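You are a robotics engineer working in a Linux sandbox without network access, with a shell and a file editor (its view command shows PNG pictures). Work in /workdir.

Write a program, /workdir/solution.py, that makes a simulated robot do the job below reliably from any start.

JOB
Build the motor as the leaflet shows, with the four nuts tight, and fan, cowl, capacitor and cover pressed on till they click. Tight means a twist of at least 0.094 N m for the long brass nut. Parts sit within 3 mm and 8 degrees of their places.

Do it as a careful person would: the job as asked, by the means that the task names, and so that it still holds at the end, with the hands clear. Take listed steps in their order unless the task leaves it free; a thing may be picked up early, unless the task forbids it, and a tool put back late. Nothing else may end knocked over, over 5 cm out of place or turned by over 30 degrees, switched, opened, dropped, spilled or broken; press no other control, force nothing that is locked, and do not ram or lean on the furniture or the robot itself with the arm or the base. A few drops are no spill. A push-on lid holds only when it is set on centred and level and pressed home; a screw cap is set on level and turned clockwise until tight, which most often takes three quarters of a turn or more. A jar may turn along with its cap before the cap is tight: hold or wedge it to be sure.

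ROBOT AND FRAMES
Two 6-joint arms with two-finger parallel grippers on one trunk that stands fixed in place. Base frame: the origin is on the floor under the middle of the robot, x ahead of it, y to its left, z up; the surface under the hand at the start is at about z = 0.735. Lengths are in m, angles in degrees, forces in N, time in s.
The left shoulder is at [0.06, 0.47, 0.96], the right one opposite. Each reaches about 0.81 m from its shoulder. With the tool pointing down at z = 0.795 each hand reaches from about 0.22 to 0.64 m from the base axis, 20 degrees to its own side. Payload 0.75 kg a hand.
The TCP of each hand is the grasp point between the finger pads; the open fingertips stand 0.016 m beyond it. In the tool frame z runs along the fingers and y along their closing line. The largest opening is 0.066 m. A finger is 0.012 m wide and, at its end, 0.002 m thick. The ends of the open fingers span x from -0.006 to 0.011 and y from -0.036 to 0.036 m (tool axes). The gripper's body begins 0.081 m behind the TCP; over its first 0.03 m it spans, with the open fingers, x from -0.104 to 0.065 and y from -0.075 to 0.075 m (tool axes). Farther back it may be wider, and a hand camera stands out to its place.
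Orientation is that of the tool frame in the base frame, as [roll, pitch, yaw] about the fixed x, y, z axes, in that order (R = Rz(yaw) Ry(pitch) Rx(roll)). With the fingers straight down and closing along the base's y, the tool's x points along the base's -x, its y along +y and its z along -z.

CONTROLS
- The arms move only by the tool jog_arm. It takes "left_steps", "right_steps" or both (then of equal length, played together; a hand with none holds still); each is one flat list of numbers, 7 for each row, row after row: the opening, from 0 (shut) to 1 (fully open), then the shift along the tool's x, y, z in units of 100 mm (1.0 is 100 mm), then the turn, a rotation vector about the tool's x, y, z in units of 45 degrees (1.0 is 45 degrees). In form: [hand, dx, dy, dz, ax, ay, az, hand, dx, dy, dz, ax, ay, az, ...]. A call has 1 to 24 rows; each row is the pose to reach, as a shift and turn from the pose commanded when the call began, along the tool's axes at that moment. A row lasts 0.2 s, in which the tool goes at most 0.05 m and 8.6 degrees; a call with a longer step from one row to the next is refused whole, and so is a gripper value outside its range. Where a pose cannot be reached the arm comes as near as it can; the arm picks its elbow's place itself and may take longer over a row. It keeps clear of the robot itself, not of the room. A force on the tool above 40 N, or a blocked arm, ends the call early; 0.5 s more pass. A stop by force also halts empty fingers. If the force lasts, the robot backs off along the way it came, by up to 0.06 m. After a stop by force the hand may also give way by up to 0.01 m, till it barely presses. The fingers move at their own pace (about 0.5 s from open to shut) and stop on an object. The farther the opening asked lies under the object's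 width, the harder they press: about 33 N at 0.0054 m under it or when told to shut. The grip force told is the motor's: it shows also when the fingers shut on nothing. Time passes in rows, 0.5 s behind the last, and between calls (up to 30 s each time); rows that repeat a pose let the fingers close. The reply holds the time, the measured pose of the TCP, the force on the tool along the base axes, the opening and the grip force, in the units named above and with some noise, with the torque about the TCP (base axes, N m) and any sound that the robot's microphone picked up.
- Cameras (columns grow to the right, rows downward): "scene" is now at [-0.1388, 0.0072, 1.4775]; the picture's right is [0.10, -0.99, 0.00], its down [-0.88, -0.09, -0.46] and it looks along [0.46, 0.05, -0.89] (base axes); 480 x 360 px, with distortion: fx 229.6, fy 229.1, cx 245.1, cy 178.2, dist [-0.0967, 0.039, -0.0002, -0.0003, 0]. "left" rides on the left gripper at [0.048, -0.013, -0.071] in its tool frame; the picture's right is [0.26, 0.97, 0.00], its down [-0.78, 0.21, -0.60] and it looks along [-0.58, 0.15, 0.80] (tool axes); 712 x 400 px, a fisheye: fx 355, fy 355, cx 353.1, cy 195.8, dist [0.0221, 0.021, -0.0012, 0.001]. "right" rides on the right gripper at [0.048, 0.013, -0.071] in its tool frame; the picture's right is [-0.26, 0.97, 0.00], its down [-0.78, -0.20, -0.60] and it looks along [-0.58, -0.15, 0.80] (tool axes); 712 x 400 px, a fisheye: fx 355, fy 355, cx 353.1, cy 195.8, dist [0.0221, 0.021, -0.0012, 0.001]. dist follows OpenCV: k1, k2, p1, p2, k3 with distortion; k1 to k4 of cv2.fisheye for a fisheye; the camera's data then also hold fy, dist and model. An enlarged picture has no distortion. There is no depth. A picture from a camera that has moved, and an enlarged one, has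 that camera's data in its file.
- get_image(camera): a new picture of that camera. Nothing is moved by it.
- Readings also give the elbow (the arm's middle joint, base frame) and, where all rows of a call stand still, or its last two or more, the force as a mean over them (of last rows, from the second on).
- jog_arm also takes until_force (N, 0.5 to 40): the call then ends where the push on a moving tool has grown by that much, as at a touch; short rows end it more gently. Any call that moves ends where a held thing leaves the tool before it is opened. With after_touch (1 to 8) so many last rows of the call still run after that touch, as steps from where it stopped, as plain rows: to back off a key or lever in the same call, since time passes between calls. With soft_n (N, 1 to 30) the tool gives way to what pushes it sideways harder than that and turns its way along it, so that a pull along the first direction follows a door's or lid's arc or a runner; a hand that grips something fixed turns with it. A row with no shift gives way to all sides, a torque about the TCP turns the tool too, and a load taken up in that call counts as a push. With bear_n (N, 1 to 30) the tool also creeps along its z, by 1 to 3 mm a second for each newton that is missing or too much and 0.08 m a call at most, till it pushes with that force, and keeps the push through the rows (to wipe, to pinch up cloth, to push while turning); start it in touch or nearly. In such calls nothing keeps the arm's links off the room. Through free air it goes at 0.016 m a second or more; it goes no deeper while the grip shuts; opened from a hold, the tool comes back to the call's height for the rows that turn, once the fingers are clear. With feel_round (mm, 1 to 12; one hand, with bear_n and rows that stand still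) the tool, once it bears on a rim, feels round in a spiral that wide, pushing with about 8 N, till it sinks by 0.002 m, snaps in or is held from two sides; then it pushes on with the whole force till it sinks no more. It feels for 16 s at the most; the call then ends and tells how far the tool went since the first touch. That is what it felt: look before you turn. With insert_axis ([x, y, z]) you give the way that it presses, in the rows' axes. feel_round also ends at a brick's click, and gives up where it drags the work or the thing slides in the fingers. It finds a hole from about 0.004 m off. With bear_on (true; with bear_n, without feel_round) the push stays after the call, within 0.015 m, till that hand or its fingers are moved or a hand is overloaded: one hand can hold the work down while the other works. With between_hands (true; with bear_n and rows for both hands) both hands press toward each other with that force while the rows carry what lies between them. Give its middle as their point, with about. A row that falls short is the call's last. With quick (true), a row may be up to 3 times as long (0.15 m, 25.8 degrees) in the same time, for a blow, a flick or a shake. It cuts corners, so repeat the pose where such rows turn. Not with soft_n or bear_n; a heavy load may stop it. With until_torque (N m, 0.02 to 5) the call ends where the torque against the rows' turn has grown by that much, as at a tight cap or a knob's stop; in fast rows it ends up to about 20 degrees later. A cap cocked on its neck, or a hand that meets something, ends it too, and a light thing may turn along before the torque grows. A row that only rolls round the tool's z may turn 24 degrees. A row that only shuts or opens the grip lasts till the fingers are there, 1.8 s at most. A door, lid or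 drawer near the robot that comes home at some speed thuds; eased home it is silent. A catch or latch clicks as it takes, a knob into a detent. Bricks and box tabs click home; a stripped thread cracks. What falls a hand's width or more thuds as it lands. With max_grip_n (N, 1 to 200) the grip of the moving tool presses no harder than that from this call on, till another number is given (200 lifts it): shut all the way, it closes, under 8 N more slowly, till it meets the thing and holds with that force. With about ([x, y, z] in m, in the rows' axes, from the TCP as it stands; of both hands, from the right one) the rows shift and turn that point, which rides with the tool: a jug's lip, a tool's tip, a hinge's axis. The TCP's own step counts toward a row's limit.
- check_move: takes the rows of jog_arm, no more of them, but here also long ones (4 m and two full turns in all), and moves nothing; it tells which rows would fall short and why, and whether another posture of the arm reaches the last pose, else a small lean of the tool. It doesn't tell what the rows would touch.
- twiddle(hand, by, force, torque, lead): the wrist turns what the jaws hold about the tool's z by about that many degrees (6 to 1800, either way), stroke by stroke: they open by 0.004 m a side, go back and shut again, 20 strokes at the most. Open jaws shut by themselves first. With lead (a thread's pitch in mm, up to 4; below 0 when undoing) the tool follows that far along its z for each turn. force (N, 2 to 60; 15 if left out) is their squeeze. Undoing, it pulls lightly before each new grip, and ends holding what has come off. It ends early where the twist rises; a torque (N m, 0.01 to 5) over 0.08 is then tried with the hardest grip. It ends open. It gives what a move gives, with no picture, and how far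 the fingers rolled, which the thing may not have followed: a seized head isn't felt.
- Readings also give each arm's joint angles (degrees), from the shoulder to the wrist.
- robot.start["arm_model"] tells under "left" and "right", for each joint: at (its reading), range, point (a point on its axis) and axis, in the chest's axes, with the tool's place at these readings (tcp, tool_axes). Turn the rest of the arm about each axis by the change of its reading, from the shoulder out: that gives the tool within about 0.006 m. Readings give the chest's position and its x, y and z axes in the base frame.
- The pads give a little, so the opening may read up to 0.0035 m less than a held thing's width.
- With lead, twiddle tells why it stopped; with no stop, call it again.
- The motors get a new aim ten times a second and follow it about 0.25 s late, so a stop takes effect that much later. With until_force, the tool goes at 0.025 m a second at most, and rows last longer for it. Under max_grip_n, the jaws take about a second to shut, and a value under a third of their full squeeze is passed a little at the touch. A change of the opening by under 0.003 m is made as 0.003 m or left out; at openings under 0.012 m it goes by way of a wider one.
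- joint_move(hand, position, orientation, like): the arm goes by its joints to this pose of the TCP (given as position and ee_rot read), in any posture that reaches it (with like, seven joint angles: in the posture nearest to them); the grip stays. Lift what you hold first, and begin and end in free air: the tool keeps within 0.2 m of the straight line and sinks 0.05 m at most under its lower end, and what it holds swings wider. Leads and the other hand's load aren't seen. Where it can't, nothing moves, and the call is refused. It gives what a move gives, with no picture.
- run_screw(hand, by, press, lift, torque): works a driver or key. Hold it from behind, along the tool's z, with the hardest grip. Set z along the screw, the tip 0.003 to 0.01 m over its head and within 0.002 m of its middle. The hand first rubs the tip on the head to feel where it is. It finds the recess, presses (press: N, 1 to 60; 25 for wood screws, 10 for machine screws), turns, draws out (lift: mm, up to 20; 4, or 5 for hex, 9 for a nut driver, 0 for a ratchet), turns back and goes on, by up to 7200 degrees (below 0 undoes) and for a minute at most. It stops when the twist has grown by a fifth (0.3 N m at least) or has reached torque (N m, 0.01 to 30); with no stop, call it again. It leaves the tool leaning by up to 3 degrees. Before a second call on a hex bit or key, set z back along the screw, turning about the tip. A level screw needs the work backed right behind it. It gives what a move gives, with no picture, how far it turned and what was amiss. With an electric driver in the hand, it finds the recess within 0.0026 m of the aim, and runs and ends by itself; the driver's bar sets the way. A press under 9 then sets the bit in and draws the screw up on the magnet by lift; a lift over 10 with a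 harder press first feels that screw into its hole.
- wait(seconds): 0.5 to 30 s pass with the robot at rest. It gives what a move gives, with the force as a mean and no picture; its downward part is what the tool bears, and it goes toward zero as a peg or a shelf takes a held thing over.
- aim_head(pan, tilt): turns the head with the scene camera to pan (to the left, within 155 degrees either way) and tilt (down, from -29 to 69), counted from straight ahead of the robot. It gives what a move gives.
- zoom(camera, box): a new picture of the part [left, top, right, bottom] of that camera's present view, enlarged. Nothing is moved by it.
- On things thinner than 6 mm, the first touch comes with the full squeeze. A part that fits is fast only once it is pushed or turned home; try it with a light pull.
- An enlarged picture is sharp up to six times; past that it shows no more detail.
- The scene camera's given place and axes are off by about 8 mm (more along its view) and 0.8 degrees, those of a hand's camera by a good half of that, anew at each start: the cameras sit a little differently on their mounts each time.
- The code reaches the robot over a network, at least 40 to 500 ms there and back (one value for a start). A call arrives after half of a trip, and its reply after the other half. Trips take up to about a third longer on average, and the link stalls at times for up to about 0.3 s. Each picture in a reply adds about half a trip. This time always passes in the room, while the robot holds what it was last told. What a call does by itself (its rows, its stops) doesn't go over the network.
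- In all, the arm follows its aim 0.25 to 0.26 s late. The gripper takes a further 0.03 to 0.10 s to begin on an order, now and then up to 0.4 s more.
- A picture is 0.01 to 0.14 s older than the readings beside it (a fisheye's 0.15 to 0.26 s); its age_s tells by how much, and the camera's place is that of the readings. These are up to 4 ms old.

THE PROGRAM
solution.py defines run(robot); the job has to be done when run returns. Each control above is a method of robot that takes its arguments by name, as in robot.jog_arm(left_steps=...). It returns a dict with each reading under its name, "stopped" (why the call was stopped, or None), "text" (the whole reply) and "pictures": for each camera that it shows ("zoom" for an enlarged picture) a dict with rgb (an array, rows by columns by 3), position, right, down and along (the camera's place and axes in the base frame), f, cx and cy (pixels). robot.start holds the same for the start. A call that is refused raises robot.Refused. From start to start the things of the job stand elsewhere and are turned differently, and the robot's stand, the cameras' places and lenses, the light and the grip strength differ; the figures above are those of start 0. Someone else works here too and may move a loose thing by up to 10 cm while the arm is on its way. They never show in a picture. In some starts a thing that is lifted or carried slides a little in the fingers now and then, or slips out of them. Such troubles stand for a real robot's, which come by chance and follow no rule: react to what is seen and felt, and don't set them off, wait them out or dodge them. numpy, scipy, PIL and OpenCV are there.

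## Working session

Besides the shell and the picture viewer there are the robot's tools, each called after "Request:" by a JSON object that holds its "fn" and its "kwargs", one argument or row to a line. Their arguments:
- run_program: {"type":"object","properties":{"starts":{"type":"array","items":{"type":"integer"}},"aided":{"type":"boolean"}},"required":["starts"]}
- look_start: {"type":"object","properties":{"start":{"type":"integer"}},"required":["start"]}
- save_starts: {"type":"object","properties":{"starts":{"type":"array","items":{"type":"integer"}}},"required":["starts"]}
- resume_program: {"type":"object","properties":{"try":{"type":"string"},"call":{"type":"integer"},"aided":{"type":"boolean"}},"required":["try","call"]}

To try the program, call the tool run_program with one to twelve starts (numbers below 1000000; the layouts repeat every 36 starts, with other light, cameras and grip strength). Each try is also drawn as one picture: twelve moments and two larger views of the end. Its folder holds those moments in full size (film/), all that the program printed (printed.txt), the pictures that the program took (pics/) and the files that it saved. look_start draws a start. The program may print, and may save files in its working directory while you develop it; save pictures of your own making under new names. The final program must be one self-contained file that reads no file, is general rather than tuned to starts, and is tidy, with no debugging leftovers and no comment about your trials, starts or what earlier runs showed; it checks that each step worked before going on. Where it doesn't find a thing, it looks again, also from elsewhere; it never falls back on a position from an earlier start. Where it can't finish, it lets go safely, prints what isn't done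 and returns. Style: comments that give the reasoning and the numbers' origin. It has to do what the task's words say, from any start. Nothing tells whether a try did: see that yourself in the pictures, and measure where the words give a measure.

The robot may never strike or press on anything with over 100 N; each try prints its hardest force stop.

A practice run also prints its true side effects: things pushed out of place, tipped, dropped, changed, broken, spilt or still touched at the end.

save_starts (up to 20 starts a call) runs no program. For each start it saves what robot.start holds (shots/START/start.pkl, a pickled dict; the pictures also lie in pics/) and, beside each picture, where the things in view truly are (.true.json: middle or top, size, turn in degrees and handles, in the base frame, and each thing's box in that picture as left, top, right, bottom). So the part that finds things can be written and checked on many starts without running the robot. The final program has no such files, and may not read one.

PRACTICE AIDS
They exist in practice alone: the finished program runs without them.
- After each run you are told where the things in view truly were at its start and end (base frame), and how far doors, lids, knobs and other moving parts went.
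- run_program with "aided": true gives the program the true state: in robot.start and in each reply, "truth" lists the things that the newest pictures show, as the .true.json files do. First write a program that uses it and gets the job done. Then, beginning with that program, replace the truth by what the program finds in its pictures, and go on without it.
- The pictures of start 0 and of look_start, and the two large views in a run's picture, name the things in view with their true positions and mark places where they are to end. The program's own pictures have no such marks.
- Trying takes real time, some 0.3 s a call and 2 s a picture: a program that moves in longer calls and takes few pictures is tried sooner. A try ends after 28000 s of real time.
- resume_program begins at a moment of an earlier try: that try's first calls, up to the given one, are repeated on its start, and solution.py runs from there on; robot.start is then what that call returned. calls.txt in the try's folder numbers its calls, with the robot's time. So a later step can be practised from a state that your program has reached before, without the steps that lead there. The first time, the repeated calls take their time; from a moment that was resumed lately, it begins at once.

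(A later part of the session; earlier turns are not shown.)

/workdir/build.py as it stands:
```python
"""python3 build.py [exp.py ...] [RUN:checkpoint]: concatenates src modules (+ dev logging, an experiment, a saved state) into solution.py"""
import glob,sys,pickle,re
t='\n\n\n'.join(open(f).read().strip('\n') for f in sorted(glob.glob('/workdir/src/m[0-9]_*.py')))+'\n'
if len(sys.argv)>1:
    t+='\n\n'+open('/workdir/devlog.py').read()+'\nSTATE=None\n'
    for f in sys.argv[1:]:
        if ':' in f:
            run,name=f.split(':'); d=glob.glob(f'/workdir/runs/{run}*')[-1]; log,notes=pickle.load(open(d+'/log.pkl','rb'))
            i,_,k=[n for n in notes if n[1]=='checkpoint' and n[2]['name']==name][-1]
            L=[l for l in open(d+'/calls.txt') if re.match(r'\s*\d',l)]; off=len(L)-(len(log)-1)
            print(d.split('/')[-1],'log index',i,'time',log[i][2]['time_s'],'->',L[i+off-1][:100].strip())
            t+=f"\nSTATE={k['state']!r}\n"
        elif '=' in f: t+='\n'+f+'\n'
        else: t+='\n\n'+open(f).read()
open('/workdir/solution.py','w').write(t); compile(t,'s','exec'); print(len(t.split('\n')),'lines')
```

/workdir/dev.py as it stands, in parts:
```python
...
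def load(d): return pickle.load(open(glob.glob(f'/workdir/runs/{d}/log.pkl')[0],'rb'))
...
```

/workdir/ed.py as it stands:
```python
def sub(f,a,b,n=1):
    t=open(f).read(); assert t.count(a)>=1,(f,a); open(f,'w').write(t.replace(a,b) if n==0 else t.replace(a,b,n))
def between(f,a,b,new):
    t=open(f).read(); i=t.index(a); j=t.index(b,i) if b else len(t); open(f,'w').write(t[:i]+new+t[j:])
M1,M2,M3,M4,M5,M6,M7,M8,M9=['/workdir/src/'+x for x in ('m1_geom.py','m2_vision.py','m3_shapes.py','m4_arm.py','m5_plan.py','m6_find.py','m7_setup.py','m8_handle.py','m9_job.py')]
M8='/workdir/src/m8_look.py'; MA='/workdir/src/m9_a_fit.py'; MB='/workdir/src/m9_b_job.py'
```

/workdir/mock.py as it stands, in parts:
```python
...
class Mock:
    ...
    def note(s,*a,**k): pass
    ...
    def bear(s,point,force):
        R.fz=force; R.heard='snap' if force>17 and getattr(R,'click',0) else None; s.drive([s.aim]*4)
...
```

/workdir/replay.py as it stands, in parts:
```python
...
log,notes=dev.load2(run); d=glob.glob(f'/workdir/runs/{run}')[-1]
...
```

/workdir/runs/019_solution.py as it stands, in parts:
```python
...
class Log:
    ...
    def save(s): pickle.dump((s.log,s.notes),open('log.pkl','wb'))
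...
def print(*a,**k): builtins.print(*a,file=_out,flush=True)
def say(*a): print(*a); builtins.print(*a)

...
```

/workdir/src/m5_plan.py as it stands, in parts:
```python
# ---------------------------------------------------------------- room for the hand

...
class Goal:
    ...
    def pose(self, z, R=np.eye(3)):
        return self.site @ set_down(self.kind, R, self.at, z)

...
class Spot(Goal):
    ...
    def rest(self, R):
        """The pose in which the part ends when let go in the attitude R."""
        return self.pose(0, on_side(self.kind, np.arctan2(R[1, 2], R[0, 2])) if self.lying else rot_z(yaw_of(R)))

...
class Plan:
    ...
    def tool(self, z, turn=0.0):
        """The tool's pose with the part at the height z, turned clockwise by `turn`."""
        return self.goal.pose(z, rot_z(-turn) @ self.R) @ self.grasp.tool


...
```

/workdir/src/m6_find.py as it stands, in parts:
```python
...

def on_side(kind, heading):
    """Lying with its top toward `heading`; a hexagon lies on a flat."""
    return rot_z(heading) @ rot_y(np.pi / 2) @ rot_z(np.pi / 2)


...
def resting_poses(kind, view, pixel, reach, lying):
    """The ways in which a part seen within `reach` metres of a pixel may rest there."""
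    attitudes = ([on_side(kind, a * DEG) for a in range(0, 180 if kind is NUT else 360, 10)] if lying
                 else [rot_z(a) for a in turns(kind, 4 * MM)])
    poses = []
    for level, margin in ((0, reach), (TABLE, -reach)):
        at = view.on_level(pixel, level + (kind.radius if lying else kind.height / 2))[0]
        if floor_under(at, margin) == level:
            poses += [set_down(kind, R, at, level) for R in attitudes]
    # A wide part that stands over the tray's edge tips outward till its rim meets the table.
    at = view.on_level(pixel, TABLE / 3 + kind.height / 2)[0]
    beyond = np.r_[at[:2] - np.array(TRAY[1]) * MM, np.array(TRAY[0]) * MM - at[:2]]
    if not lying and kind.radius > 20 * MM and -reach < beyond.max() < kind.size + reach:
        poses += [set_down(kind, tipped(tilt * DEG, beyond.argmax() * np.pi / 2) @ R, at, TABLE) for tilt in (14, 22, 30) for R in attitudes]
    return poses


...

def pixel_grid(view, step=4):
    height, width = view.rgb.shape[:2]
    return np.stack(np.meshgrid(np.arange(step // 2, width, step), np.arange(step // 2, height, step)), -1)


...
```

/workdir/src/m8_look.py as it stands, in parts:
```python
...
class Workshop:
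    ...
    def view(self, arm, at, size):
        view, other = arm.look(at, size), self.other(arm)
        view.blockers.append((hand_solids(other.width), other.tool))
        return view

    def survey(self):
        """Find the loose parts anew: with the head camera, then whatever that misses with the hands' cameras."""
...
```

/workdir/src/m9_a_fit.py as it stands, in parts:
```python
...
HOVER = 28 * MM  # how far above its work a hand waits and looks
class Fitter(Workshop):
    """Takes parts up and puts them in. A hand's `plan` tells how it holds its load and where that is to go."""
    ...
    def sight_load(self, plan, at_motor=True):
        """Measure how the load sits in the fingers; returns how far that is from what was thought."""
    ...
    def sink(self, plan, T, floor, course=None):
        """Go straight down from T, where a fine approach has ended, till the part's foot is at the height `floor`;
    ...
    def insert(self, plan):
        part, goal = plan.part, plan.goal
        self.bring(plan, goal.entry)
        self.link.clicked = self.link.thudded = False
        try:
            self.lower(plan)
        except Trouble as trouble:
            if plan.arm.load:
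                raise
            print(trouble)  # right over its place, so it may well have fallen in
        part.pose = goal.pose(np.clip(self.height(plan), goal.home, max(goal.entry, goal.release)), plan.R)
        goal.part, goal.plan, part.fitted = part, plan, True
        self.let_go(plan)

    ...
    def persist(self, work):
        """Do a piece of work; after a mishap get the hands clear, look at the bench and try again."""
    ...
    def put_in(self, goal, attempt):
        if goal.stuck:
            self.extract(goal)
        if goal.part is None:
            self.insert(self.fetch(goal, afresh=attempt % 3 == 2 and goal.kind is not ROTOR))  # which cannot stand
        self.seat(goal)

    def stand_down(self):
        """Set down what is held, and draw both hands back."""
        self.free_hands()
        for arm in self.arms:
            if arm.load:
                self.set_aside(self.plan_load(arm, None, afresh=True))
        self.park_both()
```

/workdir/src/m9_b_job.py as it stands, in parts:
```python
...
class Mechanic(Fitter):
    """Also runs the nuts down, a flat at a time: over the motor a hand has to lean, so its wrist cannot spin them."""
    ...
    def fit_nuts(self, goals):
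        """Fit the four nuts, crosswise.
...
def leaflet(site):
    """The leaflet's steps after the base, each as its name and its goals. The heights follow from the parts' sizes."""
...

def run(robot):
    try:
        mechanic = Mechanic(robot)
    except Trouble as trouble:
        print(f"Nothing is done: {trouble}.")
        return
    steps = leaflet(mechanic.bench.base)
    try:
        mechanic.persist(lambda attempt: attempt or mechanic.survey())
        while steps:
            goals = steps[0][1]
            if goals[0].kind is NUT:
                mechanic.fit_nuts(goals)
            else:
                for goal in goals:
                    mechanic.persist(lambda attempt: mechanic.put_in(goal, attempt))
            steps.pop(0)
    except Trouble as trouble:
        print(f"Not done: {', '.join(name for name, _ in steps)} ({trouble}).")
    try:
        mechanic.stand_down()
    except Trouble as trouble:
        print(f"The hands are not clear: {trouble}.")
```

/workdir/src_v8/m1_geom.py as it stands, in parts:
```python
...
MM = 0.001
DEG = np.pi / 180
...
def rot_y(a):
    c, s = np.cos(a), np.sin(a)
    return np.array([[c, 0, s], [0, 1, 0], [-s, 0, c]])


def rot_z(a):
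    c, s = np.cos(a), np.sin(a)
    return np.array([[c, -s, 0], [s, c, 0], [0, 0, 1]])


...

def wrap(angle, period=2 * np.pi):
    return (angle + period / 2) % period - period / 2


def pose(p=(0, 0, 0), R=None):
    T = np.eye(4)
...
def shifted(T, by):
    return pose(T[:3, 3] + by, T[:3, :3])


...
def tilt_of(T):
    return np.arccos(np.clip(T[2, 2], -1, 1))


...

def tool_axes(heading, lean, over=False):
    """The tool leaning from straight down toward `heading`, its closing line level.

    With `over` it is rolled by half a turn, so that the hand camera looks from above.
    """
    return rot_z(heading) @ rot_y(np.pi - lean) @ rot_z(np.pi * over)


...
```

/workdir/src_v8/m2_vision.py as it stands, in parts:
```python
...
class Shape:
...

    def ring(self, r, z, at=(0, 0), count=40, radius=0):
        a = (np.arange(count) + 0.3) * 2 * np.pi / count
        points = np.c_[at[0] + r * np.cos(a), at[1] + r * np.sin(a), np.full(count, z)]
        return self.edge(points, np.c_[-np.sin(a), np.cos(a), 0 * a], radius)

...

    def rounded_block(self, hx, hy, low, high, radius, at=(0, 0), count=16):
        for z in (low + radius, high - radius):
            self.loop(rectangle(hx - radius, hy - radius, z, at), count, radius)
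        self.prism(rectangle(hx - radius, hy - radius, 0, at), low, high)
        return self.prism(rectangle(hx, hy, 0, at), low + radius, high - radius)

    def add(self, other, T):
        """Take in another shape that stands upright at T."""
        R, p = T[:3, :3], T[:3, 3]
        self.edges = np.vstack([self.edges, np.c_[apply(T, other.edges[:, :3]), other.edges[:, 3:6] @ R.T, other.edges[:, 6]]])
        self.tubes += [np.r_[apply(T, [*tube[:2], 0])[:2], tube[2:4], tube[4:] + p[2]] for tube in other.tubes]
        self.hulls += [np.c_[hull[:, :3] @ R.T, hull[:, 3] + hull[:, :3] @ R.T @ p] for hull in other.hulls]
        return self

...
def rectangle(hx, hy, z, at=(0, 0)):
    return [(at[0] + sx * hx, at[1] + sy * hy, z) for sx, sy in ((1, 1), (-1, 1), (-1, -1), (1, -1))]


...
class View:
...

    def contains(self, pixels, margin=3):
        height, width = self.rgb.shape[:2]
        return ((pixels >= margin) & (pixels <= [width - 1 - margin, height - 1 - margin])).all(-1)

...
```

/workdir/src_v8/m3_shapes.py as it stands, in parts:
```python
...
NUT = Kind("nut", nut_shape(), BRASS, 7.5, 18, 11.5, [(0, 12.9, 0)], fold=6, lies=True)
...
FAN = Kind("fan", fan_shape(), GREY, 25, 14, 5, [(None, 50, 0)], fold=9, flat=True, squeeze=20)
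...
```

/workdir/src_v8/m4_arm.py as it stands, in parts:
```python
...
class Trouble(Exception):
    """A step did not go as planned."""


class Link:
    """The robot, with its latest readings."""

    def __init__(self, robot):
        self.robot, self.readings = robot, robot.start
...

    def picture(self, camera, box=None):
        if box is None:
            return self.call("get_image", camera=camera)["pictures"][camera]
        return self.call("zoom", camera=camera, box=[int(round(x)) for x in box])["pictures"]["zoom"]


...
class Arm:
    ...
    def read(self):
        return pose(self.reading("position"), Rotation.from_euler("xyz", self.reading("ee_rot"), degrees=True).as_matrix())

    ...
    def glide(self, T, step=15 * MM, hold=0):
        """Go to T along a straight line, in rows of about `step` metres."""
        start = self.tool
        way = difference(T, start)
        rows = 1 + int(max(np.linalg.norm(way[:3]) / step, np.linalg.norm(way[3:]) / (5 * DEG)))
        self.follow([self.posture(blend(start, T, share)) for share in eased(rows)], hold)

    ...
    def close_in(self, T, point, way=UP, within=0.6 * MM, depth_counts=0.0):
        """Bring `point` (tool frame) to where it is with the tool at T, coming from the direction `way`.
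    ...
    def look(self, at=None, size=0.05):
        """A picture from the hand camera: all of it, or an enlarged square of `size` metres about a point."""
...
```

```bash
cd /workdir && cp -r src src_v9 && cat > tmp/e.py <<'EOF'
from ed import *
sub(M4,'''    """A step did not go as planned."""

''','''    """A step did not go as planned."""


# A fit to a freak picture can break down numerically; like any other mishap, that is mended by a new look.
MISHAPS = (Trouble, ArithmeticError, LookupError, ValueError, cv2.error)

''')
sub(M4,'''    def picture(self, camera, box=None):''','''    def report(self, news):
        print(f"{self.readings['time_s']:5.0f} s: {news}")

    def picture(self, camera, box=None):''')
sub(M8,'''                    print(trouble)
                    continue''','''                    self.link.report(trouble)
                    continue''')
sub(MA,'''            print(trouble)  # right over its place, so it may well have fallen in''','''            self.link.report(trouble)  # right over its place, so it may well have fallen in''')
sub(MA,'''            except Trouble as trouble:
                print(f"{trouble}; trying again")
                last = trouble
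        raise last''','''            except MISHAPS as mishap:
                self.link.report(mishap)
                last = mishap
        raise last''')
between(MB,'def run(robot):',None,'''def set_up(robot):
    """A mechanic who has found the motor base and measured the arms on it, or None."""
    for _ in range(3):
        try:
            return Mechanic(robot)
        except MISHAPS as mishap:
            print(mishap)
    return None


def run(robot):
    mechanic = set_up(robot)
    if mechanic is None:
        print("Nothing is done: the robot has not found its bearings at the bench.")
        return
    steps = leaflet(mechanic.bench.base)
    try:
        mechanic.persist(lambda attempt: attempt or mechanic.survey())  # a further attempt begins with a survey anyway
        while steps:
            name, goals = steps[0]
            if goals[0].kind is NUT:
                mechanic.fit_nuts(goals)
            else:
                for goal in goals:
                    mechanic.persist(lambda attempt: mechanic.put_in(goal, attempt))
            mechanic.link.report(f"{name} fitted")
            steps.pop(0)
    except MISHAPS as mishap:
        print(f"Not done: {', '.join(name for name, _ in steps)} ({mishap}).")
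    try:
        mechanic.stand_down()
    except MISHAPS as mishap:
        print(f"The hands are not clear: {mishap}.")
''')
sub(M1,'''def wrap(angle, period=2 * np.pi):
    return (angle + period / 2) % period - period / 2


''','')
between(M1,'def tool_axes(','# ------','''def tool_axes(heading, lean):
    """The tool leaning from straight down toward `heading`, its closing line level."""
    return rot_z(heading) @ rot_y(np.pi - lean)


''')
EOF
PYTHONPATH=. python3 tmp/e.py; grep -n "wrap(\|over=\|True)" src/*.py | grep -v DEV | cut -c1-170; python3 - <<'EOF'
import glob,ast,re,collections
t='\n\n\n'.join(open(f).read().strip('\n') for f in sorted(glob.glob('/workdir/src/m[0-9]_*.py')))+'\n'
t=''.join(l for l in t.splitlines(True) if '# DEV' not in l)
tree=ast.parse(t)
loads=collections.Counter(); stores=set()
for n in ast.walk(tree):
    if isinstance(n,ast.Name): (loads.update([n.id]) if isinstance(n.ctx,ast.Load) else stores.add(n.id))
    elif isinstance(n,ast.Attribute): (loads.update([n.attr]) if isinstance(n.ctx,ast.Load) else stores.add(n.attr))
    elif isinstance(n,(ast.FunctionDef,ast.ClassDef)): stores.add(n.name)
    elif isinstance(n,ast.alias): stores.add(n.asname or n.name)
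print('never read',sorted(s for s in stores if not loads[s]))
import builtins
for f in ast.walk(tree):
    if isinstance(f,ast.FunctionDef):
        L={n.id for n in ast.walk(f) if isinstance(n,ast.Name) and isinstance(n.ctx,ast.Load)}
        S={n.id for n in ast.walk(f) if isinstance(n,ast.Name) and isinstance(n.ctx,ast.Store)}|{a.arg for a in f.args.args}
        u=S-L-{'_','self'}
        if u: print(f.name,'unused',u)
args={a.arg for n in ast.walk(tree) if isinstance(n,ast.arguments) for a in n.args+([n.kwarg] if n.kwarg else [])}|{n.name for n in ast.walk(tree) if isinstance(n,ast.ExceptHandler)}
print('undefined',{n.id for n in ast.walk(tree) if isinstance(n,ast.Name) and isinstance(n.ctx,ast.Load)}-stores-args-set(dir(builtins)))
# default parameters never overridden
for f in ast.walk(tree):
    if isinstance(f,ast.FunctionDef) and f.args.defaults:
        names=[a.arg for a in f.args.args if a.arg!='self']; nd=len(f.args.defaults)
        nm=f.name
        if nm=='__init__': nm=[c.name for c in ast.walk(tree) if isinstance(c,ast.ClassDef) and f in c.body][0]
        calls=[c for c in ast.walk(tree) if isinstance(c,ast.Call) and (getattr(c.func,'id',None)==nm or getattr(c.func,'attr',None)==nm)]
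        for i,a in list(enumerate(names))[-nd:]:
            if not any(len(c.args)>i or any(k.arg==a for k in c.keywords) or any(isinstance(x,ast.Starred) for x in c.args) for c in calls): print('default only',nm,a)
EOF
cat tmp/mockA.txt tmp/mockB.txt | cut -c1-260; python3 -c "import black" ; python3 -c "import autopep8"; python3 -c "import yapf"
```

```text
src/m1_geom.py:42:    return v / np.maximum(np.linalg.norm(v, axis=-1, keepdims=True), 1e-12)
src/m2_vision.py:68:        out -= (out * T).sum(1, keepdims=True) * T
src/m2_vision.py:69:        far = np.maximum(np.linalg.norm(out, axis=1, keepdims=True), np.abs(r) + 1e-6)
src/m2_vision.py:232:def seek(view, shape, guesses, radius, grain, level=True):
src/m3_shapes.py:129:               GREY, 13, 8, 4.8, [(None, 25.8, 0)], flat=True)
src/m3_shapes.py:132:              TEAL, 30, 72, 62, [(None, 60, 0)], weight=4.3, lies=True)
src/m3_shapes.py:133:ROTOR = Kind("rotor", rotor_shape(), GREY, 15.5, 127, 112, [(None, 10, 0)], weight=2.2, lies=True)
src/m3_shapes.py:134:SHIELD = Kind("top end shield", shield_shape(), GREY, 47.6, 24, 18.5, [(None, 53.2, 0)], fold=4, flat=True)
src/m3_shapes.py:137:NUT = Kind("nut", nut_shape(), BRASS, 7.5, 18, 11.5, [(0, 12.9, 0)], fold=6, lies=True)
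src/m3_shapes.py:141:COWL = Kind("cowl", cowl_shape(), TEAL, 30, 33, 24, [(None, 60, 0)], squeeze=20, lies=True)
src/m3_shapes.py:144:                 BLUE_BAND, 12.5, 52.3, 40, [(None, 25, 0)], squeeze=20, lies=True)
src/m4_arm.py:116:        return pose(self.reading("position"), Rotation.from_euler("xyz", self.reading("ee_rot"), degrees=True).as_matrix())
src/m4_arm.py:149:                       orientation=Rotation.from_matrix(T[:3, :3]).as_euler("xyz", degrees=True).tolist())
src/m5_plan.py:87:    def room(self, points, but=(), floor=True):
src/m5_plan.py:228:               (max(there, cramp([shifted(T, 30 * MM * UP)])) + 2.5, True))
src/m5_plan.py:458:    for at in free_spots(bench, part, arms, True) if part.kind.lies else ():
src/m5_plan.py:466:    for makeshift in (False, True):
src/m6_find.py:136:            for T in sorted(guesses, key=score, reverse=True)[:12]]
src/m6_find.py:191:                                        (kind.lies, 0.05, lambda: resting_poses(kind, view, pixel, reach, True)),
src/m8_look.py:148:                return Search(self.bench, [view], close=True).run([] if target.kind is AREA else [target], 0.4)
src/m8_look.py:230:    def views_of(self, part, eyes, at_motor=True):
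src/m9_a_fit.py:53:    def sight_load(self, plan, at_motor=True):
src/m9_a_fit.py:399:                self.set_aside(self.plan_load(arm, None, afresh=True))
src/m9_b_job.py:95:        self.persist(lambda attempt: self.screw_on(first, attempt, snug=True))
src/m9_b_job.py:119:        ("washers", [Goal(site, WASHER, rod, 160, 131.9, 129.8, 119.5, within=0.6, caught=131.2, slack=2, tamps=[8.5], gently=True)
src/m9_b_job.py:124:        ("cowl", [Goal(site, COWL, (0, 0), 172, 147, 121, 119.65, tamps=[20, 55], clicks=True)]),
src/m9_b_job.py:125:        ("cover", [Goal(site, COVER, BOX, 64, 34, 30, 27.6, caught=31.5, fold=2, tamps=[20], clicks=True)]),
src/m9_b_job.py:126:        ("capacitor", [Goal(site, CAPACITOR, CUP, 58, 27.85, 13, 7.8, caught=18, tamps=[8], clicks=True)])]
never read ['_', '__bool__']
on_side unused {'kind'}
prospect unused {'R'}
admit unused {'free'}
undefined set()
default only pixel_grid step
default only ring radius
default only rounded_block at
default only View camera
default only View blockers
default only contains margin
== 0 15 [ 0.46 -0.1 ] sim 2398 s, calls 932, pics 268, cpu 91, arms apart 50 at 1947
Traceback (most recent call last):
  File "<string>", line 1, in <module>
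    import black
ModuleNotFoundError: No module named 'black'
Traceback (most recent call last):
  File "<string>", line 1, in <module>
    import autopep8
ModuleNotFoundError: No module named 'autopep8'
Traceback (most recent call last):
  File "<string>", line 1, in <module>
    import yapf
ModuleNotFoundError: No module named 'yapf'
```

```bash
cd /workdir && grep -n "View(" dev.py showv.py replay.py mock.py | cut -c1-200; cat > tmp/e.py <<'EOF'
from ed import *
sub(M6,'def on_side(kind, heading):','def on_side(heading):')
sub(M6,'on_side(kind, a * DEG)','on_side(a * DEG)')
sub(M5,'on_side(self.kind, np.arctan2','on_side(np.arctan2')
sub(M6,'''def pixel_grid(view, step=4):
    height, width = view.rgb.shape[:2]
    return np.stack(np.meshgrid(np.arange(step // 2, width, step), np.arange(step // 2, height, step)), -1)''','''def pixel_grid(view):
    """Every fourth pixel of every fourth row."""
    height, width = view.rgb.shape[:2]
    return np.stack(np.meshgrid(np.arange(2, width, 4), np.arange(2, height, 4)), -1)''')
sub(M2,'def ring(self, r, z, at=(0, 0), count=40, radius=0):','def ring(self, r, z, at=(0, 0), count=40):')
sub(M2,'np.c_[-np.sin(a), np.cos(a), 0 * a], radius)','np.c_[-np.sin(a), np.cos(a), 0 * a], 0)')
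sub(M2,'def rounded_block(self, hx, hy, low, high, radius, at=(0, 0), count=16):','def rounded_block(self, hx, hy, low, high, radius, count):')
sub(M2,'rectangle(hx - radius, hy - radius, z, at)','rectangle(hx - radius, hy - radius, z)')
sub(M2,'rectangle(hx - radius, hy - radius, 0, at)','rectangle(hx - radius, hy - radius, 0)')
sub(M2,'rectangle(hx, hy, 0, at), low + radius','rectangle(hx, hy, 0), low + radius')
sub(M2,'''    def contains(self, pixels, margin=3):
        height, width = self.rgb.shape[:2]
        return ((pixels >= margin) & (pixels <= [width - 1 - margin, height - 1 - margin])).all(-1)''','''    def contains(self, pixels):
        """Which pixels lie far enough inside the picture for an edge to be measured there."""
        height, width = self.rgb.shape[:2]
        return ((pixels >= 3) & (pixels <= [width - 4, height - 4])).all(-1)''')
EOF
PYTHONPATH=. python3 tmp/e.py; cat > exp13.py <<'EOF'
class Stop(BaseException): pass
def main(robot):
    call=Link.call
    def capped(self,control,**k):
        if self.readings['time_s']>1150: raise Stop()
        return call(self,control,**k)
    Link.call=capped
    Link.report=lambda self,news: say(f"  t={self.readings['time_s']:.0f} {news}")
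    provoke=int(round(robot.start['left_position'][0]*1e4))%2==0
    lower=Fitter.lower
    def twice(self,plan):
        lower(self,plan)
        arm,goal=plan.arm,plan.goal
        if goal.kind is FAN and not hasattr(goal,'once'):
            goal.once=1; self.sight_load(plan)
            say('fan natural: tilt %.1f at'%(tilt_of(plan.part.pose)/DEG),(plan.part.pose[:3,3]-goal.pose(0)[:3,3])/MM,'t=%.0f'%self.link.readings['time_s'])
            if provoke:
                arm.glide(plan.tool(goal.entry+HOVER),6*MM); self.sight_load(plan)
                off=rot_z(int(round(robot.start['left_position'][1]*1e4))%8*np.pi/4)@[2.4*MM,0,0]
                T=shifted(plan.tool(goal.entry+2.5*MM),off); arm.close_in(T,arm.held[:3,3]); down=self.sink(plan,T,goal.release); arm.bear(plan.grasp.pad,0)
                self.sight_load(plan); say('provoked: down',down,'tilt %.1f at'%(tilt_of(plan.part.pose)/DEG),(plan.part.pose[:3,3]-goal.pose(0)[:3,3])/MM)
    Fitter.lower=twice
    done=[]
    try:
        m=set_up(robot); steps=leaflet(m.bench.base)
        m.persist(lambda attempt: attempt or m.survey())
        for name,goals in steps:
            if name in ('washers','nuts','cowl','cover','capacitor'): continue
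            print('=====',name,'t=%.0f call %d'%(m.link.readings['time_s'],len(robot.log))); robot.note('step',name=name)
            for goal in goals: m.persist(lambda attempt: m.put_in(goal,attempt))
            done.append('%s %.0f'%(name.split()[-1][:4],m.link.readings['time_s']))
            robot.save()
    except Stop: say('time cap')
    finally: say(', '.join(done))
EOF
python3 - <<'EOF'
import glob,pickle
for d in sorted(glob.glob('runs/023_*'))+glob.glob('runs/022_start32')+glob.glob('runs/022_start74'):
    s=pickle.load(open(d+'/log.pkl','rb'))[0][0][2]; print(d, s['left_position'], int(round(s['left_position'][0]*1e4))%2==0)
EOF
sleep 200; cat tmp/mockA.txt tmp/mockB.txt | cut -c1-260
```

```text
dev.py:56:    i,tag,k=note; v=View(list(log[i][2]['pictures'].values())[0],k['camera']); v.tool=k.get('tool')
runs/023_start721 [0.3118, 0.1687, 1.0835] True
runs/023_start723 [0.4199, 0.2755, 1.0251] False
runs/023_start727 [0.3406, 0.095, 1.0] True
runs/023_start728 [0.3917, 0.1439, 0.9663] False
runs/023_start734 [0.3167, 0.1582, 1.0342] False
runs/023_start735 [0.288, 0.0282, 1.0388] True
runs/023_start736 [0.3429, 0.081, 0.9661] False
runs/023_start737 [0.338, 0.1039, 1.0381] True
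runs/023_start738 [0.3843, 0.162, 0.9666] False
runs/023_start739 [0.2686, 0.1088, 1.0715] True
runs/022_start32 [0.2777, 0.0802, 1.0635] False
runs/022_start74 [0.4135, 0.3252, 1.0121] False
== 0 1 [0.5  0.06] sim 2540 s, calls 1006, pics 277, cpu 251, arms apart 46 at 2405
  plan t=1627 cowl left lean 25 head -45 cost 4.8 -> spot [-120.  -60.] lying False tilt 0
  carry cowl left lean 25 head -45 cost 3.1 -> spot [-120.  -60.] lying False tilt 0
  plan t=1667 nut left lean 52 head -98 cost 8.8
  plan t=2282 cover right lean 15 head 60 cost 6.1 -> spot [-120.  -60.] lying False tilt 0
  carry cover right lean 15 head 60 cost 5.4 -> spot [-120.  -60.] lying False tilt 0
  plan t=2404 capacitor right lean 35 head 75 cost 6.2 -> spot [-120.  -60.] lying False tilt 8
  carry capacitor right lean 35 head 75 cost 4.3 -> spot [-120.  -60.] lying False tilt 8
== 0 15 [ 0.46 -0.1 ] sim 2398 s, calls 932, pics 268, cpu 91, arms apart 50 at 1947
== 0 16 [ 0.5  -0.05] sim 2443 s, calls 968, pics 272, cpu 135, arms apart 49 at 958
  plan t=2222 capacitor right lean 25 head 60 cost 4.3 -> spot [-120.   60.] lying False tilt 0
  carry capacitor right lean 25 head 60 cost 3.0 -> spot [-120.   60.] lying False tilt 0
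  plan t=2265 cover right lean 60 head 90 cost 16.1 drag [-16.49 -11.32   0.  ]
== 0 17 [0.45 0.05] sim 2494 s, calls 969, pics 274, cpu 135, arms apart 46 at 1386
  plan t=356 top end shield left lean 55 head -120 cost 9.5 -> spot [ 80. 180.] lying False tilt 0
  carry top end shield left lean 55 head -120 cost 5.6 -> spot [ 80. 180.] lying False tilt 0
  plan t=2360 capacitor right lean 15 head 60 cost 3.4 -> spot [-120.  -40.] lying False tilt 0
  carry capacitor right lean 15 head 60 cost 3.2 -> spot [-120.  -40.] lying False tilt 0
```

```bash
cd /workdir && python3 build.py exp13.py
```

```text
2779 lines
```

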